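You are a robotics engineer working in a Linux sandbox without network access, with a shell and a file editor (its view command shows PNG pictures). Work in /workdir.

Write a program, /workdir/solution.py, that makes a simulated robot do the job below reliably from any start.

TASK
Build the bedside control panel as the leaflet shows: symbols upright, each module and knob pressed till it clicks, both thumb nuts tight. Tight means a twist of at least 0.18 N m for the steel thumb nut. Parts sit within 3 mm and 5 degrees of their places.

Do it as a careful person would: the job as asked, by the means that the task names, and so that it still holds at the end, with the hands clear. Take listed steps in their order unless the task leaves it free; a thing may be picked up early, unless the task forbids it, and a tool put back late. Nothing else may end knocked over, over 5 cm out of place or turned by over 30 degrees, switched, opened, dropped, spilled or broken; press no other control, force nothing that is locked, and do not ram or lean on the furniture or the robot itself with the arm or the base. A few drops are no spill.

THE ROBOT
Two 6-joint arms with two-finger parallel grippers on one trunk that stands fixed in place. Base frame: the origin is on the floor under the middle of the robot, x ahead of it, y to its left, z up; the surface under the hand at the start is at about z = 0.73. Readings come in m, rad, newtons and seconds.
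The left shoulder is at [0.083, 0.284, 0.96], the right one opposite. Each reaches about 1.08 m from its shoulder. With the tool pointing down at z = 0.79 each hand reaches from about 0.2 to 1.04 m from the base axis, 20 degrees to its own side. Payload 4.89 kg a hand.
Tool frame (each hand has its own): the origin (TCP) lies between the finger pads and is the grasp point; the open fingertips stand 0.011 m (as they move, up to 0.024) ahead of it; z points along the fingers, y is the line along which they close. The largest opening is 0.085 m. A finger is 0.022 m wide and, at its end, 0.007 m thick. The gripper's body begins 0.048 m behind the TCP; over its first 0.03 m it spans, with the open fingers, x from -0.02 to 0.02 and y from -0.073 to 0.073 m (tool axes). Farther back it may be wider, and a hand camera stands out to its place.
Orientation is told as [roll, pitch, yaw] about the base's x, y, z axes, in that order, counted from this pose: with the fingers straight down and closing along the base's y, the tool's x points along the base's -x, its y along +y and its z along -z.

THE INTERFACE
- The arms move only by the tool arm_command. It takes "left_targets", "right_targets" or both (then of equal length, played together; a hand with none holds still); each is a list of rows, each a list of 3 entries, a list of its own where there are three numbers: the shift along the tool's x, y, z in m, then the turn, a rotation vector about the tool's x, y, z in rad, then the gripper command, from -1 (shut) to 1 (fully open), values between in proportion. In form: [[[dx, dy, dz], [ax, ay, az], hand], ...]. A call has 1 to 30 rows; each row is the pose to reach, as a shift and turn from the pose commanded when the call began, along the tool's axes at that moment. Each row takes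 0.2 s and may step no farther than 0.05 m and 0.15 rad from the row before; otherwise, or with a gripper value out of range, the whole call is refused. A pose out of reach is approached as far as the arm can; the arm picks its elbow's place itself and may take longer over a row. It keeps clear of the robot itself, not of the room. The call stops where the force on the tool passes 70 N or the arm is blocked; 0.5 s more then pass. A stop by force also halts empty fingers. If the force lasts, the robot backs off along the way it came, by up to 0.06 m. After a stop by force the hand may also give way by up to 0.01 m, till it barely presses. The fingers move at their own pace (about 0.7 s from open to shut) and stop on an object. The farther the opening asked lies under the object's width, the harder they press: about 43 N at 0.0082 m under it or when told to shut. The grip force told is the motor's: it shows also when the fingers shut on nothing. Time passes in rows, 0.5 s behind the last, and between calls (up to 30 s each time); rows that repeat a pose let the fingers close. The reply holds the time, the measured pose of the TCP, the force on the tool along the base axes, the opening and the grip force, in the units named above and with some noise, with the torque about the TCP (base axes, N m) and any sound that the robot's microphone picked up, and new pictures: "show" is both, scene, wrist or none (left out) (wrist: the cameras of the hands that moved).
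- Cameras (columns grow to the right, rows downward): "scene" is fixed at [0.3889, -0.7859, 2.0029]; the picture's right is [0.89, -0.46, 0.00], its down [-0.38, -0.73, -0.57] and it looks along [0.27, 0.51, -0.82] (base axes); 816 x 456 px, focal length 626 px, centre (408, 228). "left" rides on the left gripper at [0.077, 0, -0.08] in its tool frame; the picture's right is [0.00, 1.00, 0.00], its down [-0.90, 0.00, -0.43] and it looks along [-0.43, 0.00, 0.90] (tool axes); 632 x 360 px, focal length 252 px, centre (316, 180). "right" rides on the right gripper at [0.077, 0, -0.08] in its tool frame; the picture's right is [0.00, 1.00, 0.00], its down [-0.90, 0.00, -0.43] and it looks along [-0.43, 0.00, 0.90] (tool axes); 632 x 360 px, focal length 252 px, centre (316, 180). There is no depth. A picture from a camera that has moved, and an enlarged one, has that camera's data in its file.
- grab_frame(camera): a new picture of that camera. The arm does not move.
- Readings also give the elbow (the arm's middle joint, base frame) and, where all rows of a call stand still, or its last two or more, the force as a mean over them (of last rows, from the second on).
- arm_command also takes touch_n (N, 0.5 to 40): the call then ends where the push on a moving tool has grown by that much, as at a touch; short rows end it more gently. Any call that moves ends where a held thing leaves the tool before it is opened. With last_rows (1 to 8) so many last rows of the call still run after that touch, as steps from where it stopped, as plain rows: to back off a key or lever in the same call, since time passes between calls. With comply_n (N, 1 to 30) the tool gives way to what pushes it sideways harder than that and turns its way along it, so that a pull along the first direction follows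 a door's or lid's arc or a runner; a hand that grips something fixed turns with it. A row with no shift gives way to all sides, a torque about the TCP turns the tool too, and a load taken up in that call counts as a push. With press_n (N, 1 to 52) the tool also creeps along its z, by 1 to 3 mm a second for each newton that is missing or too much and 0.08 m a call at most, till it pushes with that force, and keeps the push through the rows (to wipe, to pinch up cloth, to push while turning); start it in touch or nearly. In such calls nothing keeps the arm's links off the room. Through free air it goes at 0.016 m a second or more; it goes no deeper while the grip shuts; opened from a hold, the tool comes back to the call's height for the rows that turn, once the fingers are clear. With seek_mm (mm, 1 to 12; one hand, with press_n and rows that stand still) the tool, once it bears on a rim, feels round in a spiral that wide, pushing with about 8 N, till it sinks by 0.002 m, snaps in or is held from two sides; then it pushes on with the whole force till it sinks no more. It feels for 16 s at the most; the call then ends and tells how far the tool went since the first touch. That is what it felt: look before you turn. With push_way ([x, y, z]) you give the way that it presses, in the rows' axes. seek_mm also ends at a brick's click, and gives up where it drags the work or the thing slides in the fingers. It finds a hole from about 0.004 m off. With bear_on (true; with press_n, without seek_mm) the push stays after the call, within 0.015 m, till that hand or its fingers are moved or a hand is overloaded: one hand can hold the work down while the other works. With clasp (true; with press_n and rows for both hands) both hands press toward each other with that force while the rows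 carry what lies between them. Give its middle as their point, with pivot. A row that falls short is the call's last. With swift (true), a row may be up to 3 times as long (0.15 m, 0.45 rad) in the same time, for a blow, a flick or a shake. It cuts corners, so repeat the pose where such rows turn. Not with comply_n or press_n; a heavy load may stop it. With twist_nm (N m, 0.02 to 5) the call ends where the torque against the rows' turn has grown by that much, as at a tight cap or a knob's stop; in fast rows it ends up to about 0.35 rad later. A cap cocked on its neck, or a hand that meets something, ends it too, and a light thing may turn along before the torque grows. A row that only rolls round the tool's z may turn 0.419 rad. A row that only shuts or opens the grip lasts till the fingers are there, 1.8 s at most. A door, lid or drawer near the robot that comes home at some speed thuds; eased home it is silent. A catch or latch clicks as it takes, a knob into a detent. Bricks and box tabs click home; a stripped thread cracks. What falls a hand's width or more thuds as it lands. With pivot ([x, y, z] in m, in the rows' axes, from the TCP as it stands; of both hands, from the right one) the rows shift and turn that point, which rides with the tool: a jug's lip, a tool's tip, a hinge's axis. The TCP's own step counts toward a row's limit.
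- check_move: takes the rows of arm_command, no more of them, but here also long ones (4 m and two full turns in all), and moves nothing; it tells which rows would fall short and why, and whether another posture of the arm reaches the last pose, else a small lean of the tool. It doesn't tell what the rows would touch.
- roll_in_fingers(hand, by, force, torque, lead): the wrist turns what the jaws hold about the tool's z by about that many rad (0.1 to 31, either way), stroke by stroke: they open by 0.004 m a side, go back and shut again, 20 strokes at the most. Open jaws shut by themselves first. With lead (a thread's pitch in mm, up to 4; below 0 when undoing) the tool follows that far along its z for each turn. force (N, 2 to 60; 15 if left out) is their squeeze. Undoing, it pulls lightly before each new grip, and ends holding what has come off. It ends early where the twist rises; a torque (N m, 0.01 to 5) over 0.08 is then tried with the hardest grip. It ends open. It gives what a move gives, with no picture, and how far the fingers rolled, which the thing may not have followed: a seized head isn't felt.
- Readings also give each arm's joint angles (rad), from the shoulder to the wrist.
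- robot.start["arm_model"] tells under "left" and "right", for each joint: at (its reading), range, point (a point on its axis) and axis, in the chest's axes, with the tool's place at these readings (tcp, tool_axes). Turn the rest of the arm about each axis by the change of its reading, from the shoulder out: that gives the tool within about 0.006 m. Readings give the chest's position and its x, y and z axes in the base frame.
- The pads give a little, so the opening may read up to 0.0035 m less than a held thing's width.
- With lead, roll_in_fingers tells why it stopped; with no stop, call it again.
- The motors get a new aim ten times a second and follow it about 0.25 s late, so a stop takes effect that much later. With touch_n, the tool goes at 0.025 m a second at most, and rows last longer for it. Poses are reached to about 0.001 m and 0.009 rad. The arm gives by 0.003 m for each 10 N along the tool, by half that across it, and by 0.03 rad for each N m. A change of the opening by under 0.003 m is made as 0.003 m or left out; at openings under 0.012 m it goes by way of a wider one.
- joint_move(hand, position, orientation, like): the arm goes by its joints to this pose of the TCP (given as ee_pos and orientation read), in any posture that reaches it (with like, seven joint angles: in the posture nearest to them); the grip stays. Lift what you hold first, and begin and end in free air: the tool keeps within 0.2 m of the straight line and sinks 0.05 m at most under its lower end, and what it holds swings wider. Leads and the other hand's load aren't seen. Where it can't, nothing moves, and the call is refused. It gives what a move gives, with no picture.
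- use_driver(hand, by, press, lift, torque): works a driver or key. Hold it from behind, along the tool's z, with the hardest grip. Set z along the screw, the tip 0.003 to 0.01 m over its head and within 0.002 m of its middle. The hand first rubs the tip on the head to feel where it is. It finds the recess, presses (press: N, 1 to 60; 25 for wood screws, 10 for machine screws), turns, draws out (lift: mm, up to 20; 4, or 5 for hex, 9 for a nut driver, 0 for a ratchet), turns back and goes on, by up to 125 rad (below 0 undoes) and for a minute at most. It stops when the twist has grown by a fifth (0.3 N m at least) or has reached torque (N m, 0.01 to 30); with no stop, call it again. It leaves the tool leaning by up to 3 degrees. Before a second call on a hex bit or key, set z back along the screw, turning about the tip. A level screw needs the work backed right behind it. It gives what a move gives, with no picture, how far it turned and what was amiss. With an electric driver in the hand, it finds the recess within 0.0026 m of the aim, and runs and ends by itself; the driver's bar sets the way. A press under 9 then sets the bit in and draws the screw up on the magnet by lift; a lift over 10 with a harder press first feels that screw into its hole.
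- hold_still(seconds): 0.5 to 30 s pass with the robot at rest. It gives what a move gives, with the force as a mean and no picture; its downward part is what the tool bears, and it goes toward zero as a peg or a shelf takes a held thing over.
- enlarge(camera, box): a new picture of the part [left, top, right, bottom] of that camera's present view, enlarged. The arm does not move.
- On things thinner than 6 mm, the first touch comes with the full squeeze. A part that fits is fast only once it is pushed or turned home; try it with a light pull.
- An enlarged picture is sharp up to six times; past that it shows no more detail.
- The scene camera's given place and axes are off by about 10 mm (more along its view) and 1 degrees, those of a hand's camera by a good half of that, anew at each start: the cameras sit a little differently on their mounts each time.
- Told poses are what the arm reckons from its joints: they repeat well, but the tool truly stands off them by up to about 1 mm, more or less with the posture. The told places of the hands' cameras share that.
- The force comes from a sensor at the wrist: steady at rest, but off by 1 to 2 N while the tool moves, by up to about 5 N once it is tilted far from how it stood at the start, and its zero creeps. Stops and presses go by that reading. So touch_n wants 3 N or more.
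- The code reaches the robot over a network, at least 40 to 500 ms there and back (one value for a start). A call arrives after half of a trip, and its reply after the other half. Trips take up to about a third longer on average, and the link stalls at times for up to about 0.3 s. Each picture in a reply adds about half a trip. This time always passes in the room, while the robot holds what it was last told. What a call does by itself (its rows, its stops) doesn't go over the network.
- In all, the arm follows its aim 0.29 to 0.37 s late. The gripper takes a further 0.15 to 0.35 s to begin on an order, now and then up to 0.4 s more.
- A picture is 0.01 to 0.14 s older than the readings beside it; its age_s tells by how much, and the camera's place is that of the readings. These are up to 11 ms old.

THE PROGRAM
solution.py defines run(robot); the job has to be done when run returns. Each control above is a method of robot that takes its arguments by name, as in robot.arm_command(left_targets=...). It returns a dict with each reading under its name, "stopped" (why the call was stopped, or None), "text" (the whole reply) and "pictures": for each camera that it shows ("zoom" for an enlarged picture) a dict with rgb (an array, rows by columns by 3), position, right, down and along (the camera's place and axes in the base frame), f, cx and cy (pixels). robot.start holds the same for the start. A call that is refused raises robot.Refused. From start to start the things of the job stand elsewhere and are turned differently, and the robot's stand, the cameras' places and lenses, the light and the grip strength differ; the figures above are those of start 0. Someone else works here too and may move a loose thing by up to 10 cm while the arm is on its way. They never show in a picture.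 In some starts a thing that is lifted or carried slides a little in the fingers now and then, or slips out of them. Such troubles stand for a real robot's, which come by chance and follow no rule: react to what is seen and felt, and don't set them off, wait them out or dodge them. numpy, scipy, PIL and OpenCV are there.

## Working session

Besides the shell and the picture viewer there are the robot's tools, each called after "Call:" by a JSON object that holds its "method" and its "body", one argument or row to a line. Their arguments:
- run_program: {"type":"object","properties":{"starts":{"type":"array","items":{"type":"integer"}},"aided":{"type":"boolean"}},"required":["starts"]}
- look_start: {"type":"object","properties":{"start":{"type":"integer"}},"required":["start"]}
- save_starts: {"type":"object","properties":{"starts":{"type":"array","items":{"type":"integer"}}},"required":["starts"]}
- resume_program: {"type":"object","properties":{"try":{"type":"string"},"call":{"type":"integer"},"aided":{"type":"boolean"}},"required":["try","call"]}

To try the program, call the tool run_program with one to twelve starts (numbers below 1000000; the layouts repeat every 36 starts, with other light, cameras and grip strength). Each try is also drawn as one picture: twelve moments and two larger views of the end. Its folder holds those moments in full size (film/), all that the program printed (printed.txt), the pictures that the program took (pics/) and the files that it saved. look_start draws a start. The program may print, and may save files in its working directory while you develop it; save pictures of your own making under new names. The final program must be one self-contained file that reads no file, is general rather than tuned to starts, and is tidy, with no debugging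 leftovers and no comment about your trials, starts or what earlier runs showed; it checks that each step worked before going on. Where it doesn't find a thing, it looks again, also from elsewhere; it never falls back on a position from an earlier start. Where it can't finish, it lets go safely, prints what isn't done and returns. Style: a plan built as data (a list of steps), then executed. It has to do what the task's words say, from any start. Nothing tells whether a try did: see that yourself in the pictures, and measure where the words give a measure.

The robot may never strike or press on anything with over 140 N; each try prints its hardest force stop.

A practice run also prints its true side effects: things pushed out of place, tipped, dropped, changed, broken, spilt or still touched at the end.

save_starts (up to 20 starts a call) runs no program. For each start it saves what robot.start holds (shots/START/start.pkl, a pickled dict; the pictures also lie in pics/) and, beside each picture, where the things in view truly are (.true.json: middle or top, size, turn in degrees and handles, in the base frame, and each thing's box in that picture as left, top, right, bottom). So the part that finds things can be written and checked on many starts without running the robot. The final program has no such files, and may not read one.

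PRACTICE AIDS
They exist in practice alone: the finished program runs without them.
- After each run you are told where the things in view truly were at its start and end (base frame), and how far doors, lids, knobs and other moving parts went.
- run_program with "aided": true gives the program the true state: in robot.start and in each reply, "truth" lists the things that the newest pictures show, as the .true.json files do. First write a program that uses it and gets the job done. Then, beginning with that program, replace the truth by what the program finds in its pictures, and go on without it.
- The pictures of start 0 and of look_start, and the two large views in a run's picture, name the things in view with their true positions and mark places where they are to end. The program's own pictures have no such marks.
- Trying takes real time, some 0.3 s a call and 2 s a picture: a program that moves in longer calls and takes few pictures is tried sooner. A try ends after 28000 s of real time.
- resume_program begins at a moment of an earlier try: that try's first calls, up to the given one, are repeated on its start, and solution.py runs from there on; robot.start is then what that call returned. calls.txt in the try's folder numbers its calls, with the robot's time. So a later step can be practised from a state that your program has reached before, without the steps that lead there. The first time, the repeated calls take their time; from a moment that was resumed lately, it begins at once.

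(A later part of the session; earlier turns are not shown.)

```bash
cd /workdir; awk -F'[][ ]' '$2>=380 && $2<=530' runs/034_start182/log.txt | cut -c1-230 | head -170
```

```text
[381 924]    inspect SWITCH sup 0.81 d [-0.4  3.5  0.3] w [ 0. -0. -0.] (0.5746 -0.1969 0.7432)
[381 924]    read True ceiling light switch (0.5746 -0.1968 0.7432) up[0 0 1] sup 0.81 [2.2, 4.6]
[382 929]     r {'touch_n': 6} [0.5746, -0.1975, 0.7684] F [0.2, 0.2, -0.5] Tz -0.02 w 0.0551   
[382 929]     lower from [ -0.9   3.2 -52.5] short 0.2 off [ 0.  -0.6] 0.1 deg
[383 931]     r {} [0.5747, -0.1975, 0.7687] F [0.1, 0.0, 1.7] Tz -0.02 w 0.0445   
[384 933]   picked ceiling light switch right cost 0.1 hold z [-0. -0. -1.] y [0. 1. 0.] up [0. 0. 1.]
[386 936]    measure_base PANEL sup 0.92 d [-0.4 -0.1  0.3] w [-0.  -0.   0.2] (0.6045 -0.0012 0.7292)
[387 936]    measure_load SWITCH sup 0.87 d [ 0.   0.1 -0.4] w [ 0.2 -4.  -0.3] (0.6721 -0.0268 0.8133)
[387 936]    measure_load SWITCH sup 0.88 d [ 0.1  0.1 -0.4] w [ 0.2 -4.1 -0.4] (0.6721 -0.0268 0.8133)
[387 936]    measure_load SWITCH sup 0.88 d [-0.8  0.1  0.5] w [ 0.2 -1.7 -0.4] (0.6729 -0.0267 0.8124)
[387 936]    measure_load SWITCH sup 0.89 d [-0.6  0.1  0.4] w [ 0.2 -2.1 -0.4] (0.6727 -0.0267 0.8125)
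[387 936]    measure_load SWITCH sup 0.59 d [ 2.1 -0.5 -6.3] w [  0.3 -27.3  -0.1] (0.6701 -0.0276 0.8192)
[388 936]    hand print night  0.46
[389 942]     r {'touch_n': 6} [0.6734, -0.0264, 0.7987] F [0.7, 0.0, -0.9] Tz -0.02 w 0.0445   
[389 942]     lower from [  1.7   0.2 -40.1] short 0.4 off [0.1 0.3] 0.3 deg
[390 943]     r {'touch_n': 4} [0.6736, -0.026, 0.7935] F [1.1, -0.1, -0.6] Tz -0.01 w 0.0445 stopped in row 4 (right hand): the force on the tool changed by as much as was asked; the commanded pose now lies on the row's line, as 
[390 943]     lower from [ -0.1  -0.3 -20.4] short 15.2 off [0.3 0.7] 0.4 deg
[391 957]     r {'press_n': 26, 'seek_mm': 4} [0.673, -0.027, 0.7806] F [-1.1, -1.1, 1.0] Tz -0.02 w 0.0445 stopped in row 3 (right hand): it sank and bears again, or is held from two sides; the commanded pose is now the measured 
[392 959]     r {} [0.6731, -0.0271, 0.7806] F [0.1, 0.3, -0.8] Tz -0.02 w 0.052   
[394 960]    sits SWITCH sup 0.76 d [ 1.5 -0.4 -2.8] w [ 0.2 -0.6 -0.1] (0.6736 -0.0271 0.7570)
[394 960] TROUBLE the ceiling light switch does not show on its seat (0.6721 -0.0267 0.7552) 
[401 976] stock 6 cpu 89
[404 986]    measure_base PANEL sup 0.97 d [ 0.2 -0.8  0. ] w [-0.  0.  0.] (0.6047 -0.0020 0.7286)
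[405 986]    sits SWITCH sup 0.95 d [-0.4 -0.1 -3.4] w [-0.1 -0.2 -0.2] (0.6720 -0.0276 0.7558)
[417 1015] stock 6 cpu 91
[417 1015]   round stray None
[417 1015]   stray (219, array([ 0.677, -0.026,  0.769]), array([0.017, 0.037]), array([0.767, 0.771, 0.771])) cpu 109
[420 1046]     l {'touch_n': 4} [0.6792, -0.0221, 0.7903] F [0.6, 0.9, 0.0] Tz 0.01 w 0.0481 stopped in row 15 (left hand): the force on the tool changed by as much as was asked; the commanded pose now lies on the row's line, as f
[420 1046]     lower from [  0.6  -0.3 -40.1] short 3.3 off [ 1. -0.] 0.2 deg
[421 1048]     l {} [0.6797, -0.0212, 0.7933] F [-0.1, 4.2, 5.8] Tz -0.05 w 0.0   
[422 1049]     l {'touch_n': 10} [0.679, -0.0225, 0.8022] F [0.2, 0.4, -1.8] Tz -0.01 w 0.0 stopped in row 3 (left hand): the held thing left the tool; the commanded pose is now the measured one  
[423 1052]     l {'touch_n': 4} [0.6784, -0.0219, 0.7935] F [0.5, 0.4, -1.0] Tz 0.01 w 0.0 stopped in row 8 (left hand): the force on the tool changed by as much as was asked; the commanded pose now lies on the row's line, as far 
[423 1052]     lower from [ -0.8   0.4 -15.2] short 6.5 off [0.2 0.2] 0.2 deg
[424 1053]     l {} [0.6785, -0.0221, 0.7927] F [0.3, 0.2, -1.3] Tz 0.02 w 0.0484   
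[424 1053] TROUBLE a stray part could not be lifted (0.6782 -0.0225 0.7459) 
[432 1071] stock 6 cpu 113
[434 1076]    measure_base PANEL sup 0.88 d [ 0.3  0.5 -0.2] w [-0.  0.  0.] (0.6050 -0.0015 0.7284)
[435 1076]    sits SWITCH sup 0.86 d [ 1.   0.1 -2.9] w [0.  0.3 0.3] (0.6736 -0.0268 0.7561)
[437 1081]     l {'touch_n': 5} [0.6724, -0.0274, 0.7936] F [0.7, 0.3, -0.1] Tz 0.02 w 0.0164 stopped in row 13 (left hand): the force on the tool changed by as much as was asked; the commanded pose now lies on the row's line, as 
[437 1081]     lower from [ -0.6  -0.6 -31.6] short 3.7 off [-0.2 -0.4] 0.3 deg
[438 1085]     l {'press_n': 30} [0.6723, -0.0279, 0.7936] F [-7.6, 3.4, 29.6] Tz 0.03 w 0.014   
[440 1088] STEP snap_in reading lamp switch cpu 113 mem 240
[443 1097]    inspect SWITCH sup 0.90 d [-0.  -0.   0.1] w [0.  0.  0.1] (0.6699 0.3088 0.7396)
[443 1097]    read True reading lamp switch (0.6699 0.3088 0.7396) up[-1  0  0] sup 0.90 [4.9, 7.1]
[444 1103]     l {'touch_n': 6} [0.6701, 0.309, 0.7548] F [0.6, 0.7, -0.7] Tz 0.03 w 0.0541   
[444 1103]     lower from [ -0.3  -0.9 -65. ] short -0.9 off [0.2 0.3] 0.4 deg
[445 1105]     l {} [0.6701, 0.309, 0.7549] F [0.5, 0.7, -0.7] Tz 0.04 w 0.0445   
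[446 1107]   picked reading lamp switch left cost 6.3 hold z [1. 0. 0.] y [0. 1. 0.] up [-1. -0.  0.]
[448 1110]    measure_load SWITCH sup 0.83 d [ 0.2 -0.3 -0.4] w [-0.3  1.1  0.3] (0.5733 -0.1995 0.8112)
[448 1110]    measure_load SWITCH sup 0.84 d [ 0.2 -0.3 -0.4] w [-0.3  1.1  0.3] (0.5733 -0.1996 0.8112)
[448 1110]    measure_load SWITCH sup 0.87 d [ 0.8 -0.4 -1. ] w [-0.4  1.4  0.2] (0.5735 -0.2001 0.8119)
[448 1110]    measure_load SWITCH sup 0.83 d [ 0.7 -0.2 -0.8] w [-0.1  1.3  0.4] (0.5733 -0.2000 0.8117)
[448 1110]    measure_load SWITCH sup 0.83 d [ 0.7 -0.2 -0.9] w [-0.1  1.4  0.4] (0.5733 -0.2000 0.8117)
[449 1116]     l {'touch_n': 4} [0.5753, -0.2001, 0.7551] F [0.8, 0.2, 0.0] Tz 0.03 w 0.0445 stopped in row 21 (left hand): the force on the tool changed by as much as was asked; the commanded pose now lies on the row's line, as f
[449 1116]     lower from [  1.6  -0.8 -75.7] short 4.7 off [ 0.7 -0.4] 0.6 deg
[450 1117]     l {} [0.5752, -0.2001, 0.7551] F [0.8, 0.2, -0.9] Tz 0.02 w 0.052   
[451 1119]   set down (0.5750 -0.2000 0.7395)
[453 1122]    inspect SWITCH sup 0.90 d [-0.3  0.5  0.2] w [ 0.   0.  -0.9] (0.5753 -0.1998 0.7397)
[453 1122]    read True reading lamp switch (0.5753 -0.1999 0.7395) up[-1  0  0] sup 0.92 [4.4, 5.7]
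[454 1128]     l {'touch_n': 6} [0.5759, -0.1854, 0.7547] F [-0.7, -0.2, 2.7] Tz 0.08 w 0.0551   
[454 1128]     lower from [  0.2   0.1 -67.3] short -0.1 off [ 0.5 -0.9] 0.1 deg
[455 1130]     l {} [0.5759, -0.1854, 0.7547] F [-0.8, 0.2, 2.5] Tz 0.06 w 0.0445   
[456 1131]   picked reading lamp switch left cost 0.8 hold z [ 0.71  0.   -0.71] y [0. 1. 0.] up [ 0. -0.  1.]
[458 1136]    measure_load SWITCH sup 0.96 d [-0.1 -1.1  0.3] w [ 0.  -3.1 -0.3] (0.5745 -0.2015 0.8136)
[458 1136]    measure_load SWITCH sup 0.95 d [ 0.  -1.1  0.1] w [ 0.3 -4.2  0.1] (0.5745 -0.2016 0.8138)
[458 1136]    measure_load SWITCH sup 0.97 d [-3.5 -0.7  1.7] w [ 0.1  3.1 -0. ] (0.5780 -0.2018 0.8121)
[458 1136]    measure_load SWITCH sup 0.97 d [-3.8 -0.7  1.9] w [-0.   3.8 -0.1] (0.5783 -0.2018 0.8120)
[458 1136]    measure_load SWITCH sup 0.97 d [-3.7 -0.7  1.8] w [ 0.1  3.5 -0. ] (0.5782 -0.2018 0.8121)
[459 1141]     l {'touch_n': 4} [0.5619, -0.1958, 0.7584] F [1.4, 3.3, -1.0] Tz -0.34 w 0.0445 stopped in row 20 (left hand): the force on the tool changed by as much as was asked; the commanded pose now lies on the row's line, as
[459 1141]     lower from [  1.3   1.4 -74.3] short 4.3 off [0.9 0.6] 0.4 deg
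[460 1143]     l {} [0.5619, -0.1957, 0.7583] F [1.1, 3.3, -1.6] Tz -0.32 w 0.052   
[461 1144]   set down (0.5750 -0.2000 0.7425)
[464 1151]    inspect SWITCH sup 0.67 d [-1.6  0.6 -0.1] w [-0.  -0.  -0.6] (0.5744 -0.1988 0.7428)
[464 1151]    read False reading lamp switch (0.5744 -0.1988 0.7428) up[0 0 1] sup 0.67 [4.0, 10.0]
[467 1158]    inspect SWITCH sup 0.88 d [-0.   0.1  0. ] w [-0. -0. -0.] (0.5744 -0.1987 0.7426)
[467 1158]    read True reading lamp switch (0.5744 -0.1987 0.7426) up[0 0 1] sup 0.87 [0.4, 7.7]
[468 1163]     l {'touch_n': 6} [0.5752, -0.1985, 0.7679] F [0.5, 0.8, 0.0] Tz 0.03 w 0.0551   
[468 1163]     lower from [ -2.1  -0.5 -53.5] short 0.3 off [0.8 0.2] 0.4 deg
[469 1165]     l {} [0.5752, -0.1984, 0.7682] F [0.2, 0.8, -0.1] Tz 0.03 w 0.0445   
[470 1167]   picked reading lamp switch left cost 0.3 hold z [-0. -0. -1.] y [-0. -1.  0.] up [0. 0. 1.]
[472 1172]    measure_base PANEL sup 0.90 d [-0.2  0.  -0. ] w [-0.  0. -0.] (0.6048 -0.0015 0.7285)
[473 1172]    measure_load SWITCH sup 0.95 d [ 0.2  0.3 -0.2] w [-0.2 -2.  -0.2] (0.6983 -0.0235 0.8129)
[473 1172]    measure_load SWITCH sup 0.95 d [ 0.1  0.3 -0.2] w [-0.2  1.1  0.1] (0.6982 -0.0235 0.8129)
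[473 1172]    measure_load SWITCH sup 0.82 d [ 0.8  0.5 -1.2] w [ 0.  -0.5 -0.2] (0.6989 -0.0237 0.8139)
[473 1172]    measure_load SWITCH sup 0.92 d [ 0.6  0.5 -1. ] w [0.  0.7 0. ] (0.6987 -0.0237 0.8137)
[473 1172]    measure_load SWITCH sup 0.93 d [ 0.6  0.4 -0.9] w [0.  0.8 0.1] (0.6987 -0.0236 0.8136)
[474 1172]    hand print readin 0.46
[474 1172]    hand print readin 0.46
[475 1178]     l {'touch_n': 6} [0.6958, -0.0242, 0.7982] F [1.3, 0.5, -0.1] Tz 0.04 w 0.0445   
[475 1178]     lower from [ -1.4  -0.3 -40.5] short 0.4 off [ 0.1 -0.5] 0.2 deg
[476 1181]     l {'touch_n': 4} [0.6953, -0.0239, 0.7815] F [0.6, 0.5, 0.2] Tz 0.01 w 0.0445 stopped in row 11 (left hand): the force on the tool changed by as much as was asked; the commanded pose now lies on the row's line, as f
[476 1181]     lower from [ -0.1   0.5 -20.4] short 3.7 off [-0.4 -0.2] 0.4 deg
[477 1184]     l {'press_n': 26} [0.6956, -0.0234, 0.7797] F [-5.1, 4.7, 25.5] Tz 0.04 w 0.0445  snap 
[478 1186]     l {} [0.6959, -0.0234, 0.7797] F [1.1, 0.6, -0.7] Tz 0.02 w 0.052   
[481 1189]    sits SWITCH sup 0.90 d [ 1.  -0.1 -2.9] w [-0.  -0.  -0.1] (0.6987 -0.0238 0.7563)
[481 1189] STEP lay_on face plate cpu 116 mem 240
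[485 1200]    inspect PLATE sup 0.88 d [-0.7  1.8 -0.3] w [-0.  -0.   0.1] (0.8695 -0.4730 0.7297)
[485 1200]    read True face plate (0.8695 -0.4730 0.7297) up[0 0 1] sup 1.00 [0.0]
[486 1205]     r {'touch_n': 6} [0.8698, -0.4734, 0.7701] F [0.1, 0.4, -0.5] Tz 0.0 w 0.0231   
[486 1205]     lower from [ -0.4   1.8 -54. ] short 0.2 off [ 0.3 -0.4] 0.1 deg
[487 1206]     r {} [0.8698, -0.4734, 0.7702] F [0.3, 0.4, -0.9] Tz -0.02 w 0.0127   
[488 1208]   picked face plate right cost 0.3 hold z [-0. -0. -1.] y [-0. -1.  0.] up [0. 0. 1.]
[490 1212]    measure_base PANEL sup 0.81 d [-0.  -0.3 -0. ] w [ 0.   0.  -0.1] (0.6048 -0.0018 0.7289)
[491 1212]    measure_load PLATE sup 0.92 d [ 0.  -0.2 -0.2] w [ 0.1 -0.1  0. ] (0.6036 -0.0022 0.7980)
[491 1212]    measure_load PLATE sup 0.92 d [-0.  -0.2 -0.2] w [ 0.1 -0.1  0. ] (0.6037 -0.0022 0.7980)
[491 1212]    measure_load PLATE sup 0.93 d [-0.3 -0.2 -0.2] w [ 0. -0. -0.] (0.6040 -0.0022 0.7980)
[491 1212]    measure_load PLATE sup 0.94 d [-0.3 -0.2 -0.2] w [ 0. -0. -0.] (0.6040 -0.0022 0.7980)
[491 1212]    measure_load PLATE sup 0.94 d [-1.  -0.2 -0.2] w [-0. -0. -0.] (0.6047 -0.0022 0.7980)
[492 1216]     r {'touch_n': 6} [0.6058, -0.0013, 0.8178] F [0.1, 0.1, -2.6] Tz -0.05 w 0.0127   
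[492 1216]     lower from [  1.2   0.3 -20.2] short -0.3 off [0.5 0.3] 0.3 deg
[493 1218]     r {'touch_n': 5} [0.6052, -0.0018, 0.8032] F [0.3, 0.6, -2.4] Tz -0.02 w 0.0127 stopped in row 7 (right hand): the force on the tool changed by as much as was asked; the commanded pose now lies on the row's line, as
[493 1218]     lower from [ -0.5  -0.3 -25.7] short 11.1 off [-0.1 -0.2] 0.5 deg
[494 1226]     r {'press_n': 12, 'seek_mm': 3} [0.6054, -0.0028, 0.8024] F [0.5, 0.7, -2.9] Tz -0.05 w 0.0127 stopped in row 3 (right hand): it sank and bears again, or is held from two sides; the commanded pose is now the measure
[494 1226] TROUBLE the face plate did not go down None 
[496 1230]     r {} [0.691, -0.1849, 0.8401] F [1.2, 0.5, -0.6] Tz -0.02 w 0.0 stopped in row 5 (right hand): the held thing left the tool; the commanded pose is now the measured one  
[496 1230] TROUBLE the face plate slipped out of the fingers (0.6571 -0.1124 0.8405) 
[497 1231]     r {} [0.691, -0.1848, 0.8401] F [1.1, 1.1, -0.5] Tz -0.03 w 0.0099   
[504 1247] stock 5 cpu 146
[504 1247]       thermostat knob (0.6408 -0.3004 0.7362) up[0 0 1] sup 0.94 [2.8, 12.9]
[504 1247]       steel thumb nut (0.7724 -0.2306 0.7355) up[0 0 1] sup 0.81 [-3.0, 8.8]
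[504 1247]       face plate (0.6532 -0.1039 0.7519) up[0 0 1] sup 1.00 [0.0]
[515 1300] stock 5 cpu 152
[515 1300]       face plate (0.6534 -0.1041 0.7521) up[0 0 1] sup 1.00 [0.0]
[515 1300]   round stray None
[515 1300]   stray None cpu 169
[518 1331]    inspect PLATE sup 0.93 d [ 0.5 -0.1 -0.1] w [ 0.  -0.  -0.1] (0.6539 -0.1043 0.7520)
[518 1331]    read True face plate (0.6539 -0.1043 0.7520) up[0 0 1] sup 1.00 [0.0]
[519 1336]     l {'touch_n': 6} [0.656, -0.1159, 0.7897] F [0.9, 0.6, -1.0] Tz 0.05 w 0.0231   
[519 1336]     lower from [  0.4   0.5 -61.6] short -0.5 off [0.3 0.5] 0.3 deg
[520 1338]     l {} [0.656, -0.116, 0.7899] F [1.1, 0.2, -0.5] Tz 0.03 w 0.0127   
[521 1339]   picked face plate left cost 0.2 hold z [-0. -0. -1.] y [0. 1. 0.] up [0. 0. 1.]
[523 1341]    measure_base PANEL sup 0.93 d [0.1 0.1 0.2] w [ 0. -0. -0.] (0.6048 -0.0016 0.7287)
[524 1341]    measure_load PLATE sup 0.92 d [ 0.  -1.  -0.3] w [ 0.3 -0.1 -0.1] (0.6051 -0.0024 0.7984)
[524 1341]    measure_load PLATE sup 0.93 d [ 0.  -1.  -0.3] w [ 0.3 -0.1 -0.1] (0.6051 -0.0024 0.7984)
[524 1341]    measure_load PLATE sup 0.92 d [ 0.2 -1.  -0.3] w [ 0.3 -0.1 -0.1] (0.6049 -0.0024 0.7984)
[524 1341]    measure_load PLATE sup 0.93 d [ 0.1 -1.  -0.3] w [ 0.3 -0.1 -0.1] (0.6050 -0.0024 0.7984)
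[524 1341]    measure_load PLATE sup 0.92 d [ 0.1 -1.  -0.3] w [ 0.3 -0.1 -0.1] (0.6050 -0.0024 0.7983)
[525 1345]     l {'touch_n': 6} [0.6053, -0.0011, 0.817] F [0.8, 0.1, -3.1] Tz 0.0 w 0.0127   
[525 1345]     lower from [ -0.1   0.6 -20.6] short -0.2 off [ 0.2 -0.3] 0.4 deg
[526 1348]     l {'touch_n': 5} [0.6052, -0.0006, 0.7953] F [0.7, 0.7, -2.2] Tz 0.03 w 0.0127 stopped in row 11 (left hand): the force on the tool changed by as much as was asked; the commanded pose now lies on the row's line, as 
[526 1348]     lower from [ -0.2   0.3 -25.8] short 4.1 off [0.1 0.2] 0.2 deg
[527 1351]     l {'press_n': 12} [0.6054, -0.0007, 0.795] F [1.1, 1.4, 9.8] Tz 0.0 w 0.0127   
[528 1354]     l {} [0.6053, -0.0006, 0.7951] F [0.6, 0.1, -0.3] Tz 0.02 w 0.0216   
```

```bash
cd /workdir; sed -n 800,1240p src/main.py
```

```text
        _, T = Scan(profile, rest, range(0, 180, 10), views, grid).best(allowed)
        T, support = align(sort.shape, T @ pose(LYING), views, extents((4, 0), (4, 0), (6, 15)))
        fits.append((support - 0.2, sort.top(T)))
    score, top = max(fits, key=lambda fit: fit[0])
    return top if score > 0.62 else None


def agreement(views, grid, z):
    """How well the patterns of the views agree on the level plane z, from 0 to 1; it takes three views."""
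    coarse, size = grid.points(z, 6), grid.shape[::-1]
    total = squares = count = 0
    for view in views:
        seen = view.sees(coarse.reshape(-1, 3)).reshape(coarse.shape[:2])
        seen = cv2.resize(cv2.erode(seen.astype(np.float32), None), size)
        flat = np.sqrt(view.laid_flat(coarse[0, 0], grid.cell, size) + 8) * 24
        flat -= cv2.GaussianBlur(flat, (0, 0), 2)
        flat *= (seen / np.sqrt(cv2.GaussianBlur((flat ** 2).sum(2), (0, 0), 2.5) + Edges.FAINT ** 2))[..., None]
        total, squares, count = total + flat, squares + (flat ** 2).sum(2), count + seen
    return cv2.GaussianBlur((total ** 2).sum(2) - squares, (0, 0), 2.5) / np.maximum(count * (count - 1), 6)


def find_stray(views, grid, known, floor):
    """Points on the biggest thing of a part's size that stands above the `known` heights; None if there is none."""
    levels = floor + np.arange(-4, 92, 2) * MM
    scores = np.array([agreement(views, grid, z) for z in levels])
    best, points = scores.max(0), grid.points(0) + levels[scores.argmax(0), None] * Z
    odd = (best > 0.5) & (points[..., 2] > floor + known + 3 * MM)
    doubts = 0
    for view in views:  # a real point hides what lies behind it
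        eye, rays = view.camera()[:3, 3], points[odd] - view.camera()[:3, 3]
        behind = eye + rays * ((levels[:, None] - eye[2]) / rays[:, 2])[..., None]
        rows, columns = np.moveaxis(np.clip(grid.index(behind), 0, np.array(grid.shape) - 1), -1, 0)
        rivals = scores[np.arange(len(levels))[:, None], rows, columns] * (abs(levels[:, None] - points[odd][:, 2]) > 9 * MM)
        doubts += rivals.max(0, initial=0) > best[odd] - 0.05
    odd[odd] = doubts < 2
    count, labels = cv2.connectedComponents(cv2.dilate(odd.astype(np.uint8), np.ones((11, 11))))
    for blob in sorted((points[odd & (labels == i)] for i in range(1, count)), key=len, reverse=True):
        blob = blob[abs(blob[:, 2] - np.median(blob[:, 2])) < 16 * MM]
        if len(blob) > 100 and 12 * MM < min(cv2.minAreaRect(blob[:, :2].astype(np.float32))[1]) < 65 * MM:
            return blob
    return None


# ---------------------------------------------------------------- the arms

class Trouble(Exception):
    """Something went otherwise than planned; things `near` that point may have moved."""

    def __init__(self, what, near=None):
        super().__init__(what)
        self.near = None if near is None else np.array(near[:3, 3])


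class Stuck(Exception):
    """The work cannot go on."""


Posture = namedtuple('Posture', 'stretch roll bulk')


class Arm:
    """One arm: its readings, its reach, and its moves and pictures."""
    MAX_STRETCH, MAX_ROLL = 0.808, 2.95
    BALL = np.vstack([np.eye(3), -np.eye(3), unit(CORNERS)])

    def __init__(self, robot, side, room):
        self.robot, self.side, self.room = robot, side, room
        self.sign = 1 if side == 'right' else -1
        self.root = np.add(robot.start['chest position'], robot.start['arm_model'][side]['point'][0])
        self.rest = pose(DOWN, (0.45, -0.37 * self.sign, 1.0))
        self.mount, self.floor, self.opening = np.zeros(6), TABLE_HEIGHT, MAX_OPENING
        self.load, self.load_pose, self.load_width = None, None, None
        self.balked = []  # poses that it failed to reach in the present step
        self.whole = robot.start['pictures'].get(side)  # the last picture that was not enlarged
        self._note(robot.start)

    def _note(self, reply):
        roll, pitch, yaw = reply[self.side + '_orientation']
        self.T = pose(turn(yaw * Z) @ turn(pitch * Y) @ turn(roll * X) @ DOWN, reply[self.side + '_ee_pos'])
        self.width, self.twist = reply[self.side + '_width'], reply[self.side + '_torque'][2]
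        self.weight = -reply[self.side + '_ft_force'][2]
        self.stopped = reply.get('stopped')
        self.clicked = any(sound in str(reply.get('heard')) for sound in ('snap', 'click'))

    def posture(self, T):
        """The arm with its tool at T, or None where that is out of reach."""
        along = T[:3, 2]
        wrist = T[:3, 3] - TOOL_LENGTH * along - self.root
        radius = math.hypot(wrist[0], wrist[1])
        if radius < 0.2:
            return None
        pan = math.atan2(wrist[1], wrist[0]) - self.sign * math.asin(WRIST_OFFSET / radius)
        ahead, aside = np.array([math.cos(pan), math.sin(pan), 0]), np.array([-math.sin(pan), math.cos(pan), 0])
        link = unit(np.cross(along, aside))
        knee = wrist - WRIST_LINK * link
        stretch = math.hypot(knee @ ahead, knee[2])
        roll = self.sign * math.atan2(np.cross(T[:3, 0], link) @ along, -link @ T[:3, 0])
        if not 0.24 < stretch < self.MAX_STRETCH or abs(roll) > self.MAX_ROLL or abs(pan) > 1.05 or abs(along @ aside) > 0.9:
            return None
        forearm_end = knee - self.sign * WRIST_OFFSET * aside
        joints = np.array([wrist, (wrist + knee) / 2, knee, (knee + forearm_end) / 2, forearm_end]) + self.root
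        if joints[:, 0].min() < 0.16:  # the wrist would meet the trunk
            return None
        return Posture(stretch, roll, (joints[:, None] + 0.06 * self.BALL).reshape(-1, 3))

    def points(self, opening=None):
        """The hand and its load, in the tool frame."""
        hand = hand_points(round((self.load_width if self.load else opening or self.opening) / MM))
        return np.vstack([hand, carry(self.load_pose, self.load.sort.skin)]) if self.load else hand

    def aloft(self, T, points=None):
        """T, raised until hand and load clear all the low things on the table."""
        lowest = ((self.points() if points is None else points) @ T[2, :3]).min() + T[2, 3]
        return shifted(T, Z * max(0, self.floor + self.room.travel_height() - lowest))

    def command(self, rows, **options):
        grip = float(np.clip(2 * self.opening / MAX_OPENING - 1, -1, 1))
        rows = [[[float(v) for v in shift], [float(v) for v in spin], grip] for shift, spin in rows]
        start = self.T[:3, 3]
        try:
            self._note(self.robot.arm_command(**{self.side + '_targets': rows}, **options))
        except self.robot.Refused as refusal:
            raise Trouble(f'a move was refused ({refusal})')
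        if self.load and self.width < self.load_width - 4 * MM:
            name, self.load, back = self.load.kind.name, None, start - self.T[:3, 3]  # the stop comes late
            raise Trouble(f'the {name} slipped out of the fingers', shifted(self.T, unit(back) * min(np.linalg.norm(back), 0.08)))

    def row(self, T):
        relative = inverse(self.T) @ T
        return relative[:3, 3], turn_vector(relative)

    def follow(self, poses, repeats=3):
        """Moves through close-set poses in free air, as fast as the rows allow."""
        poses = list(poses)
        goal = poses[-1]
        while poses:
            rows, last = [], (np.zeros(3), np.zeros(3))
            while poses and len(rows) < 28 and np.linalg.norm(last[1]) < 2.8:
                row = self.row(poses.pop(0))
                while poses:
                    farther = self.row(poses[0])
                    if np.linalg.norm(farther[0] - last[0]) > 0.048 or np.linalg.norm(farther[1] - last[1]) > 0.145:
                        break
                    row, _ = farther, poses.pop(0)
                rows.append(last := row)
            self.command(rows + [last] * (not poses))
            if self.stopped:
                self.balked.append(self.T)
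                raise Trouble(f'the {self.side} arm was stopped ({self.stopped})', self.T)
        distance, angle = gap(self.T, goal)
        if repeats and 6 * MM < distance < 0.04:  # a push leaves the arm's aim behind its pose
            self.follow(glide(self.T, goal, False), repeats - 1)
        elif distance > 0.015 or angle > 0.08:
            self.balked.append(goal)
            raise Trouble(f'the {self.side} arm fell short')

    def go(self, T):
        self.follow(glide(self.T, T, False))

    def lift(self):
        """Straight up to the travelling height."""
        above = self.aloft(self.T)
        if above[2, 3] > self.T[2, 3] + 3 * MM:
            self.go(above)

    def lower(self, T, touch):
        """Sideways to above T, then down to it unless it touches before; returns how far above T it ends."""
        drop = max(self.T[2, 3] - T[2, 3], MM)
        distance, angle = gap(self.T, shifted(T, Z * drop))
        if distance > 0.025 or angle > 0.1:
            self.go(shifted(T, Z * drop))
        slow = min(drop, 10 * MM)
        heights = [*np.linspace(drop, slow, min(18, int((drop - slow) / 0.005) + 1)), *np.linspace(slow, 0, 8)[1:], 0]
        self.command([self.row(shifted(T, Z * h)) for h in heights], touch_n=touch)
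        return self.T[2, 3] - T[2, 3]

    def press(self, force, seek=None):
        """Pushes straight down; tells whether something clicked."""
        options = {'seek_mm': seek} if seek else {}
        self.command([(np.zeros(3), np.zeros(3))] * (3 if seek else 10), press_n=force,
                     push_way=(-self.T[2, :3]).tolist(), **options)
        return self.clicked

    def set_opening(self, opening):
        self.opening = opening
        self.command([(np.zeros(3), np.zeros(3))])

    def let_go(self):
        part, self.load = self.load, None
        part.T = self.T @ self.load_pose
        self.set_opening(self.load_width + 8 * MM)
        return part

    def look(self, at=None, zoom=1):
        """A new picture, if asked enlarged around a point."""
        if zoom == 1:
            picture = self.whole = self.robot.grab_frame(camera=self.side)['pictures'][self.side]
        else:
            size = np.array(self.whole['rgb'].shape[1::-1])
            ray = carry(inverse(self.T), at) - CAMERA_AT
            pixel = size / 2 + self.whole['f'] * np.array([ray[1], ray @ np.cross(CAMERA_LOOKS, Y)]) / (ray @ CAMERA_LOOKS)
            corner = np.clip(pixel - size / zoom / 2, 0, size - size / zoom)
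            picture = self.robot.enlarge(camera=self.side, box=[*corner.tolist(), *(corner + size / zoom).tolist()])['pictures']['zoom']
        return View(picture, self.mount, [(self.T, finger_boxes(max(self.width, 0)) + [[0], [1.5 * MM]])])

    def load_screen(self):
        return [(self.T @ self.load_pose, self.load.shape.boxes + [[0], [1.5 * MM]])] if self.load else []


# ---------------------------------------------------------------- the room

class Room:
    """What is known to stand on the table."""

    def __init__(self):
        self.floor = TABLE_HEIGHT
        self.table = self.leaflet = self.base = None
        self.panel = BASE
        self.loose, self.fitted = [], []

    def seat(self, step, yaw=0):
        return self.base @ pose(turn(yaw * DEG * Z), step.seat)

    def fit(self, step):
        self.fitted.append(step)
        if step.kind.sort.module:
            self.panel = self.panel.joined(step.kind.sort.shape, step.seat)

    def things(self, without=()):
        """Shapes and poses of all that stands here, but for the parts and shapes in `without`."""
        found = [(LEAFLET, self.leaflet), (self.panel, self.base)]
        found += [(step.kind.sort.shape, self.seat(step)) for step in self.fitted if not step.kind.sort.module]
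        found += [(part.shape, part.T) for part in self.loose if part not in without]
        return [(shape, T) for shape, T in found if T is not None and shape not in without]

    def screens(self, around, without=()):
        return [(T, shape.boxes) for shape, T in self.things(without)
                if shape is not LEAFLET and gap(T, around)[0] < 0.25]

    def travel_height(self):
        """How high above the table the lowest point of hand and load has to stay; more over a propped face plate."""
        return 0.07 + sum(part.T[2, 3] - self.floor for part in self.loose if part.kind is FACE_PLATE)

    def on_table(self, points, margin):
        return (abs(carry(inverse(self.table), points)[..., :2]) < np.array([0.4, 0.575]) - margin).all(-1)


class Relief:
    """The room as a height map, to tell where an arm has room."""
    GRID = Grid((-0.1, -0.9), (1.5, 0.9), 2 * MM)
    # The wall and the bed's headboard beyond the table's left edge, as (middle, half size) in the table's frame.
    WALLS = np.array([[[0, 0.845, 0], [0.9, 0.2, 2]], [[0.66, 0.775, 0], [0.5, 0.2, 2]]])

    def __init__(self, room, without=()):
        self.heights = np.zeros(self.GRID.shape, np.float32)
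        boxes = [carry(T, corners) for shape, T in room.things(without) for corners in shape.corners()]
        if room.table is not None:
            boxes += [carry(room.table, middle + CORNERS * half) for middle, half in self.WALLS]
        for corners in sorted(boxes, key=lambda c: c[:, 2].max()):
            cv2.fillConvexPoly(self.heights, self.GRID.outline(corners), float(corners[:, 2].max() - room.floor))
        self.tight = cv2.dilate(self.heights, cv2.getStructuringElement(cv2.MORPH_ELLIPSE, (5, 5))) + 0.5 * MM
        self.ample = cv2.dilate(self.tight, cv2.getStructuringElement(cv2.MORPH_ELLIPSE, (9, 9)))
        self.ample[self.ample > 2 * MM] += 4 * MM

    def cells(self, points):
        return tuple(np.clip(self.GRID.index(points), 0, np.array(self.GRID.shape) - 1).T)

    def strain(self, arm, T, points):
        """How awkward this tool pose is; infinite where it is out of reach or meets something."""
        posture = arm.posture(T)
        if posture is None:
            return math.inf
        points = np.vstack([carry(T, points), posture.bulk])
        cells, heights = self.cells(points), points[:, 2] - arm.floor
        other_hand = arm.rest[:3, 3] * [1, -1, 1]
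        beside = (np.linalg.norm(points[:, :2] - other_hand[:2], axis=1) < 0.13) & (points[:, 2] > other_hand[2] - 0.05)
        if (heights < self.tight[cells]).any() or beside.any():
            return math.inf
        failures = sum(distance < 0.1 and angle < 0.3 for distance, angle in (gap(T, other) for other in arm.balked))
        return (1.5 * (heights < self.ample[cells]).any() + 30 * max(0, posture.stretch - 0.77)
                + 2 * max(0, abs(posture.roll) - 2.6) + 5 * failures)

    def strain_down(self, arm, T, points):
        """The same for a pose that is reached straight from above."""
        strain = self.strain(arm, T, points)
        return strain if strain < math.inf and self.strain(arm, arm.aloft(T, points), points) < math.inf else math.inf

    def clearance(self, points):
        return cv2.distanceTransform((self.heights < 2 * MM).astype(np.uint8), cv2.DIST_L2, 3)[self.cells(points)] * self.GRID.cell

    def route(self, arm, start, goal, points):
        """Close-set poses from start to goal, clear of everything; None if none is found.
        Both ends have been checked before, so the poses right beside them may fall a little outside the limits.
        A start that lies outside them is left by the shortest way."""
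        def passable(T, leeway):
            at_end = any(distance < reach and angle < 5 * reach for (distance, angle), reach in ((gap(T, start), leeway), (gap(T, goal), 0.02)))
            return at_end or self.strain(arm, T, points) < math.inf

        def leg(first, last, leeway):
            for long_way in (False, True):
                poses = [arm.aloft(T, points) for T in glide(first, last, long_way)]
                if all(passable(T, leeway) for T in poses):
                    return poses
            return None

        middle = (start[:3, 3] + goal[:3, 3]) / 2
        places = [(max(middle[0] - x, 0.48), np.clip(middle[1], -0.35, 0.3)) for x in (0.12, 0.25)] + [(0.6, -0.15 * arm.sign)]
        vias = [pose(turn(yaw * DEG * Z) @ DOWN, (*place, arm.floor + 0.15)) for place in places for yaw in (0, 90, -90, 150, -150)]
        for leeway in (0.02,) if self.strain(arm, start, points) < math.inf else (0.02, 0.05, 0.1, 0.15):
            for via in [None] + vias:
                outward = leg(start, goal if via is None else via, leeway)
                if outward and via is None:
                    return outward
                if outward and (onward := leg(via, goal, 0)):
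                    return outward + onward
        return None


# ---------------------------------------------------------------- grips

# `hold` is the tool's pose in the part's frame; `up` is the part's axis that is to point up afterwards.
Grip = namedtuple('Grip', 'cost arm hold width up')
SPARE_OPENING = 10 * MM


def tool_hold(tips, along, closing, width):
    return pose(np.column_stack([np.cross(closing, along), closing, along]), tips - fingertip(width) * along)


def upright_holds(sort):
    """The ways to hold an upright part for fitting it."""
    width = 2 * sort.half[1]
    return [(tool_hold(sort.tips * Z, -Z, turn(yaw * DEG * Z) @ Y, width), width)
            for yaw in range(0, 360, 20 if sort.round else 180)]


def carrying_holds(sort, up):
    """The ways to hold a part that has this axis up, so that it can be set down as it lies or tipped by a quarter turn."""
    if sort is PLATES:
        yield from ((hold, width, Z) for hold, width in upright_holds(sort))
        return
    half = sort.half
    closings = [sign * axis for axis in np.eye(3) if not axis @ up for sign in (1, -1)]
    if sort.round and up[2] > 0:
        closings = [turn(yaw * DEG * Z) @ Y for yaw in range(0, 360, 30)]
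    for closing, lean in itertools.product(closings, np.arange(-60, 61, 7.5)):
        along = turn(lean * DEG * closing) @ -up
        width = 2 * (half[1] if sort.round and not closing[2] else abs(closing) @ half)
        for new_up in (up, np.cross(closing, up), np.cross(up, closing)):
            if along @ new_up < -0.49 and not (sort.round and up[2] > 0 and new_up[2] < 0.5):
                finger = 11 * MM * np.cross(closing, along)
                depth = min((np.linalg.norm(half * u) - abs(finger @ u) - 3 * MM) / -(along @ u) for u in (up, new_up))
                if depth > -4 * MM:
                    yield tool_hold(min(depth, 6 * MM) * along, along, closing, width), width, new_up


def effort(arm, T):
    distance, angle = gap(arm.T, T)
    return 0.3 * distance + 0.15 * angle


def resting_poses(sort, up, at, floor):
    """A part's poses at this spot with that axis up."""
    level = unit(np.cross(up, Z if abs(up[2]) < 0.5 else X))
    R = np.array([level, np.cross(up, level), up])
    return [sort.rested(pose(turn(yaw * DEG * Z) @ R, at), floor) for yaw in range(0, 360, 20)]


# ---------------------------------------------------------------- the work

Step = namedtuple('Step', 'action kind seat')


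class Worker:
    ATTEMPTS = 12

    def __init__(self, robot):
        self.robot, self.room = robot, Room()
        self.arms = [Arm(robot, side, self.room) for side in HANDS]
        self.todo = []
        self.carried_to = None  # the present step, once its part has been taken toward its seat
        self.searches = 0
        self.unsettled = []  # places of the present step's troubles

    # ---- moving

    def use(self, arm):
        """Clears the way for this arm by resting the other one."""
        other = next(a for a in self.arms if a is not arm)
        if gap(other.T, other.rest)[0] > 0.03:
            self.travel(other, other.rest, rest_other=False)

    def travel(self, arm, goal, opening=None, rest_other=True):
        """Goes to the goal, or to the travelling height above it."""
        if rest_other:
            self.use(arm)
        arm.lift()
        points = np.vstack([arm.points(), arm.points(opening)])
        poses = Relief(self.room).route(arm, arm.T, arm.aloft(goal, arm.points(opening)), points)
        if not poses:
            raise Trouble(f'no clear way for the {arm.side} arm')
        arm.opening = opening or arm.opening
        arm.follow(poses)

    def hover(self, arm, step, hold, opening=None):
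        """Goes above the step's seat with this hold on its part, and measures the base; returns the part's seat."""
        for _ in range(3):
            points = hand_points(round((opening or arm.load_width) / MM))
            cost, yaw = self.best_seat(arm, step, self.seat_relief(), hold, points)
            if cost == math.inf:
                break
            self.travel(arm, self.room.seat(step, yaw) @ hold, opening)
            if self.measure_base(arm):
                return self.room.seat(step, yaw)
        raise Trouble(f'the seat of the {step.kind.name} is out of reach')

    # ---- looking

    def look_from(self, arm, T):
        """A view from T, drawn back toward the robot as far as the reach needs."""
        relief = Relief(self.room)
        for back in np.arange(0, 0.2, 0.02):
            if relief.strain(arm, shifted(T, -X * back), arm.points(MAX_OPENING)) < 1:
                self.travel(arm, shifted(T, -X * back), MAX_OPENING)
                return [arm.look()]
        return []

    def look_around(self, arm, target, tilts, distance, high=0):
        """Views of a point at about these tilts from the vertical, from sides as different as can be reached.
        The point shows `high` degrees above the picture's middle, away from the fingers."""
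        relief, taken, views = Relief(self.room), [], []
        opening, ray = None if arm.load else MAX_OPENING, turn(high * DEG * Y) @ CAMERA_LOOKS
        for wanted in tilts:
            options = []
            for yaw, tilt, away in itertools.product(range(0, 360, 20), range(0, 61, 12), (distance, distance + 0.07)):
                R = turn((yaw + 7 * self.searches) * DEG * Z) @ turn((CAMERA_TILT - high - tilt) * DEG * Y) @ DOWN
                T = arm.aloft(pose(R, target - R @ (away * ray + CAMERA_AT)))
                novelty = min([gap(T, other)[1] for other in taken] + [1.6])
                cost = abs(tilt - wanted) / 20 + 10 * (away - distance) - 1.5 * novelty + effort(arm, T)
                options.append((cost + relief.strain(arm, T, arm.points(opening)), T))
            cost, T = min(options, key=lambda option: option[0])
```

```bash
cd /workdir; sed -n 1,36p runs/034_start185/log.txt | cut -c1-250; grep -n "^6[3-8]" runs/034_start185/calls.txt | cut -c1-300; ls runs/034_start185/film
```

```text
[0 0] STEP look_over None cpu 1 mem 107
[35 42]    find_leaflet SHEET sup 0.80 d [ 7.5 -2.1 -2. ] w [-0.  -0.  -0.7] (1.1256 -0.0249 0.8580)
[46 72] calibrate 5 (0.8691 -0.0226 0.7288) 0.96 [-5.3  0.6 -7.2 -1.5  6.5 -5.2] yaw -172.18
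[58 101] calibrate 5 (0.8687 -0.0215 0.7281) 0.95 [  2.2  -0.6   3.5  -1.4 -10.1  -2.1] yaw -172.10
[58 101]    find_leaflet SHEET sup 0.79 d [7.7 1.1 1.8] w [-0.4  0.1 -0.8] (1.1257 -0.0257 0.8603)
[58 101] stock 18 cpu 44
[58 101]       face plate (0.7584 -0.4282 0.7291) up[0 0 1] sup 1.00 [0.0]
[58 101]       thermostat module (0.6466 0.2704 0.7428) up[0 0 1] sup 0.89 [-3.7, 7.1]
[58 101]       socket module (0.9828 0.1963 0.7433) up[0 0 1] sup 0.87 [-3.2, 4.8]
[58 101]       thermostat knob (0.6190 -0.2339 0.7369) up[0 0 1] sup 0.96 [0.9, 13.7]
[58 101]       privacy switch (1.0449 0.3489 0.7397) up[-1  0  0] sup 0.97 [5.4, 13.1]
[58 101]       reading lamp switch (0.6789 0.0000 0.7404) up[1 0 0] sup 0.86 [1.3, 13.7]
[58 101]       charger module (1.0047 0.4252 0.7424) up[0 0 1] sup 0.89 [-3.3, 8.4]
[58 101]       fan speed knob (0.8234 -0.2033 0.7361) up[0 0 1] sup 0.90 [2.4, 11.5]
[58 101]       steel thumb nut (0.9434 -0.2163 0.7357) up[0 0 1] sup 0.84 [-3.9, 8.8]
[58 101]       night light switch (0.8920 0.2718 0.7399) up[-1  0  0] sup 0.93 [2.4, 10.2]
[58 101]       maid call switch (0.8279 0.4427 0.7399) up[1 0 0] sup 0.95 [5.5, 11.4]
[58 101]       reading lamp switch (0.9342 0.3599 0.7402) up[-1  0  0] sup 0.94 [2.1, 6.0]
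[58 101]       ceiling light switch (0.7581 0.1045 0.7406) up[-1  0  0] sup 0.84 [5.7, 9.6]
[58 101]       steel thumb nut (0.8816 -0.1733 0.7354) up[0 0 1] sup 0.80 [-1.3, 6.0]
[58 101]       master switch (0.7477 0.2468 0.7399) up[-1  0  0] sup 0.90 [2.6, 9.1]
[58 101]       fan speed module (0.8624 0.1910 0.7431) up[0 0 1] sup 0.84 [-3.1, 9.4]
[58 101]       ceiling light switch (0.8261 0.3001 0.7423) up[0 0 1] sup 0.67 [1.9, 11.7]
[58 101]       ceiling light switch (0.4806 -0.5696 0.7425) up[0 0 1] sup 0.62 [11.8, 12.6]
[58 101] STEP bring_near None cpu 44 mem 232
[60 136]    inspect SWITCH sup 0.76 d [-0.8  0.1  0.2] w [ 0.  -0.   0.4] (0.6781 0.0002 0.7394)
[60 136]    read True reading lamp switch (0.6781 0.0002 0.7394) up[1 0 0] sup 0.76 [6.2, 17.1]
[61 140]     r {'touch_n': 6} [0.688, -0.0017, 0.7566] F [0.3, 0.1, 2.1] Tz 0.04 w 0.0538   
[61 140]     lower from [ -0.3  -0.3 -65.1] short 0.6 off [0.5 0.1] 0.5 deg
[62 142]     r {} [0.6882, -0.0016, 0.7569] F [0.4, 1.2, 2.3] Tz 0.1 w 0.0445   
[63 144]   picked reading lamp switch right cost 1.6 hold z [-0.87  0.   -0.5 ] y [0. 1. 0.] up [0. 0. 1.]
[65 147]    measure_load SWITCH sup 0.85 d [-0.3 -0.1  4.7] w [ 0.2 -4.1 -0. ] (0.6248 0.0997 0.8073)
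[65 147]    measure_load SWITCH sup 0.83 d [-0.4 -0.5  1.7] w [0.1 6.5 0.1] (0.6247 0.1002 0.8103)
[65 147]    measure_load SWITCH sup 0.95 d [-3.2 -1.1 -2.2] w [ 0.6  1.7 -0. ] (0.6220 0.1012 0.8142)
[65 147]    measure_load SWITCH sup 0.95 d [-3.2 -1.1 -2.2] w [0.5 1.7 0. ] (0.6220 0.1012 0.8142)
[65 147]    measure_load SWITCH sup 0.93 d [-3.3  0.1 -2.2] w [ 0.3  1.7 -0. ] (0.6218 0.1001 0.8143)
63:63 143.6 s arm_command
64:64 147.1 s arm_command
65:65 147.1 s grab_frame
66:66 151.3 s arm_command
67:67 152.6 s arm_command
68:68 153.8 s arm_command
00_0s.png
01_35s.png
02_68s.png
03_144s.png
04_204s.png
05_259s.png
06_380s.png
07_507s.png
08_705s.png
09_964s.png
10_1071s.png
11_1205s.png
```

```bash
cd /workdir; cp solution.py dev/sol_keep.py; cat > solution.py <<'E'
import pickle
def run(robot):
    print(robot.start['text'])
    r = robot.grab_frame(camera='scene')
    r = robot.grab_frame(camera='left')
    pickle.dump({k: v for k, v in robot.start.items() if k != 'pictures'}, open('st.pkl', 'wb'))
E
grep -n "TOOL_LENGTH\|WRIST_LINK\|WRIST_OFFSET" src/main.py | head
```

```text
310:UPPER_ARM, FOREARM, WRIST_OFFSET, WRIST_LINK, TOOL_LENGTH = 0.425, 0.392, 0.1333, 0.1, 0.242
354:        poses.append(pose(R, between[:3, 3] + TOOL_LENGTH * (R[:, 2] - between[:3, 2]) * [1, 1, 0]))
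887:        wrist = T[:3, 3] - TOOL_LENGTH * along - self.root
891:        pan = math.atan2(wrist[1], wrist[0]) - self.sign * math.asin(WRIST_OFFSET / radius)
894:        knee = wrist - WRIST_LINK * link
899:        forearm_end = knee - self.sign * WRIST_OFFSET * aside
```

Call:
{"method": "resume_program", "body": {
  "try": "034_start185",
  "call": 66
}}

```text
start 185: the program ran to its end; ended at 152 s after 2 calls; force stops 0; side effects: panel switch1 is still touched; picture: runs/035_start185/film.png
truly, at the start (base frame, m): bedside panel base middle [0.87, -0.023, 0.752], turned -172.0 degrees; face plate middle [0.759, -0.43, 0.743], turned -36.0 degrees; reading lamp switch middle [0.68, -0.001, 0.741], turned 168.0 degrees; ceiling light switch middle [0.759, 0.104, 0.741], turned -101.0 degrees; master switch middle [0.749, 0.246, 0.741], turned -62.0 degrees; night light switch middle [0.893, 0.271, 0.741], turned -36.0 degrees; privacy switch middle [1.045, 0.348, 0.741], turned -177.0 degrees; maid call switch middle [0.829, 0.442, 0.741], turned 28.0 degrees; ceiling light switch middle [0.827, 0.3, 0.744], turned -80.0 degrees; reading lamp switch middle [0.935, 0.359, 0.741], turned -112.0 degrees; thermostat module middle [0.648, 0.27, 0.748], turned -40.0 degrees; thermostat knob middle [0.62, -0.235, 0.738], turned 57.0 degrees; socket module middle [0.984, 0.195, 0.744], turned 34.0 degrees; charger module middle [1.005, 0.424, 0.744], turned 111.0 degrees; fan speed module middle [0.863, 0.19, 0.748], turned -164.0 degrees; fan speed knob middle [0.824, -0.205, 0.738], turned 15.0 degrees
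truly, at the end (base frame, m): bedside panel base middle [0.87, -0.023, 0.752], turned -172.0 degrees; face plate middle [0.759, -0.43, 0.743], turned -36.0 degrees; reading lamp switch middle [0.624, 0.102, 0.758], turned 170.0 degrees; ceiling light switch middle [0.759, 0.104, 0.741], turned -101.0 degrees; master switch middle [0.749, 0.246, 0.741], turned -62.0 degrees; night light switch middle [0.893, 0.271, 0.741], turned -36.0 degrees; privacy switch middle [1.045, 0.348, 0.741], turned -177.0 degrees; maid call switch middle [0.829, 0.442, 0.741], turned 28.0 degrees; ceiling light switch middle [0.827, 0.3, 0.744], turned -80.0 degrees; reading lamp switch middle [0.935, 0.359, 0.741], turned -112.0 degrees; thermostat module middle [0.648, 0.27, 0.748], turned -40.0 degrees; thermostat knob middle [0.62, -0.235, 0.738], turned 57.0 degrees; socket module middle [0.984, 0.195, 0.744], turned 34.0 degrees; charger module middle [1.005, 0.424, 0.744], turned 111.0 degrees; fan speed module middle [0.863, 0.19, 0.748], turned -164.0 degrees; fan speed knob middle [0.824, -0.205, 0.738], turned 15.0 degrees
clock: 151.3
left_ee_pos: [0.4481, 0.3682, 1.002]
left_orientation: [0.0, 0.004, 0.003]
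left_ft_force: [0.3, -0.1, -0.1]
left_torque: [0.05, 0.01, 0.02]
left_width: 0.085
left_gripper_force: 0.0
left_joint angles: [-0.216, -0.237, 0.0, 2.145, 1.902, 1.573, -0.213]
left_elbow: [-0.0359, 0.392, 1.373]
right_ee_pos: [0.6075, 0.1041, 0.7653]
right_orientation: [-0.01, 1.124, 2.955]
right_ft_force: [1.8, -2.3, -2.5]
right_torque: [0.1, -0.17, 0.21]
right_width: 0.0445
right_gripper_force: 26.9
right_joint angles: [0.829, 1.136, 0.0, 1.506, 3.482, 2.435, -2.539]
right_elbow: [0.3149, -0.131, 1.1388]
right joints allow a turn about the tool's z of: [5.585, -0.524]
the right forearm leant on something, up to 82 N
chest position: [-0.0012, -0.0007, 0.9601]
chest axes: [[1.0, 0.0, 0.0014], [0.0, 1.0, 0.0007], [-0.0014, -0.0007, 1.0]]
hardest press of base, trunk or arm so far: 81 N
stops so far: 1
stopped in row 18 (right hand): the arm was blocked (forearm on something outside); the commanded pose is now the measured one
```

```bash
cd /workdir; cp dev/sol_keep.py solution.py; ls runs/035_start185 runs/035_start185/pics | head -20; sed -n 300,362p src/main.py
```

```text
runs/035_start185:
calls.txt
film
film.png
pics
printed.txt
solution.py
st.pkl

runs/035_start185/pics:
085_scene.json
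085_scene.png
086_left.json
086_left.png
THUMB_NUT = Kind('steel thumb nut', NUTS, (1.06, 1.06, 1.09), [([(0, 0)], 6.5, -1)], turns=range(0, 360, 30), shiny=True)
FACE_PLATE = Kind('face plate', PLATES, (1.3, 1.1, 0.5), turns=(0, 180))
STRAY = Kind('stray part', Sort(Shape([Prism('box', 0, 0, 50, 50, -25, 25)]), (25, 25, 25), 0, 0), (1, 1, 1))
SMALL_KINDS = (READING, CEILING, MASTER, NIGHT, PRIVACY, MAID, THERMOSTAT, FAN, SOCKET, CHARGER,
               GOLD_KNOB, BLACK_KNOB, THUMB_NUT)


# ---------------------------------------------------------------- the robot's body

DOWN = np.diag([-1.0, 1.0, -1.0])
UPPER_ARM, FOREARM, WRIST_OFFSET, WRIST_LINK, TOOL_LENGTH = 0.425, 0.392, 0.1333, 0.1, 0.242
MAX_OPENING = 0.085
CAMERA_AT, CAMERA_LOOKS, CAMERA_TILT = np.array([0.077, 0, -0.08]), np.array([-0.4305, 0, 0.9025]), 25.5


def fingertip(opening):
    """How far the fingertips stand ahead of the TCP."""
    return math.sqrt(0.05715 ** 2 - (opening / 2 - 0.0049) ** 2) - 0.0325


def finger_boxes(opening):
    """The fingers in the tool frame, as (middle, half size)."""
    tip = fingertip(opening) / MM
    return np.array([[[0, side * (opening / 2 / MM + thick / 2), tip - (near + far) / 2], [wide, thick / 2, (far - near) / 2]]
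                     for side in (-1, 1)
                     for wide, thick, near, far in ((11, 7.5, 0, 38), (11, 14, 7, 45), (14, 24, 33, 50), (20, 34, 42, 72))]) * MM


@functools.lru_cache(maxsize=None)
def hand_points(opening_mm):
    body = np.array([[[0, 0, -74], [22, 46, 26]], [[0, 0, -150], [39, 39, 50]],
                     [[-43, 0, -100], [15, 20, 22]], [[65, 0, -98], [36, 16, 20]]]) * MM
    fingers = finger_boxes(opening_mm * MM)
    return np.vstack([skin(fingers[[0, 1, 4, 5]], 6 * MM), skin(fingers[[2, 3, 6, 7]], 9 * MM), skin(body, 12 * MM)])


def lean_and_yaw(R):
    """A tool orientation as a lean (a level rotation vector) after a yaw."""
    axis = np.cross(-Z, R[:, 2])
    lean = unit(axis) * math.atan2(np.linalg.norm(axis), -R[2, 2])
    level = turn(-lean) @ R @ DOWN
    return lean, math.atan2(level[1, 0], level[0, 0])


def glide(start, goal, long_way):
    """Close-set tool poses from start to goal; seen from above, the wrist goes straight."""
    (lean0, yaw0), (lean1, yaw1) = lean_and_yaw(start[:3, :3]), lean_and_yaw(goal[:3, :3])
    spin = math.remainder(yaw1 - yaw0, 2 * math.pi)
    spin -= math.copysign(2 * math.pi, spin) * long_way
    count = int(max(gap(start, goal)[0] / 0.012, (abs(spin) + np.linalg.norm(lean1 - lean0)) / 0.033)) + 2
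    poses = []
    for f in np.linspace(0, 1, count)[1:]:
        R = turn(lean0 + f * (lean1 - lean0)) @ turn((yaw0 + f * spin) * Z) @ DOWN
        between = start + f * (goal - start)
        poses.append(pose(R, between[:3, 3] + TOOL_LENGTH * (R[:, 2] - between[:3, 2]) * [1, 1, 0]))
    return poses


# ---------------------------------------------------------------- pictures

class View:
    """A picture from a hand camera. `mount` is that camera's shared correction to its told pose;
    `screens` are the posed boxes that ride in front of it."""
```

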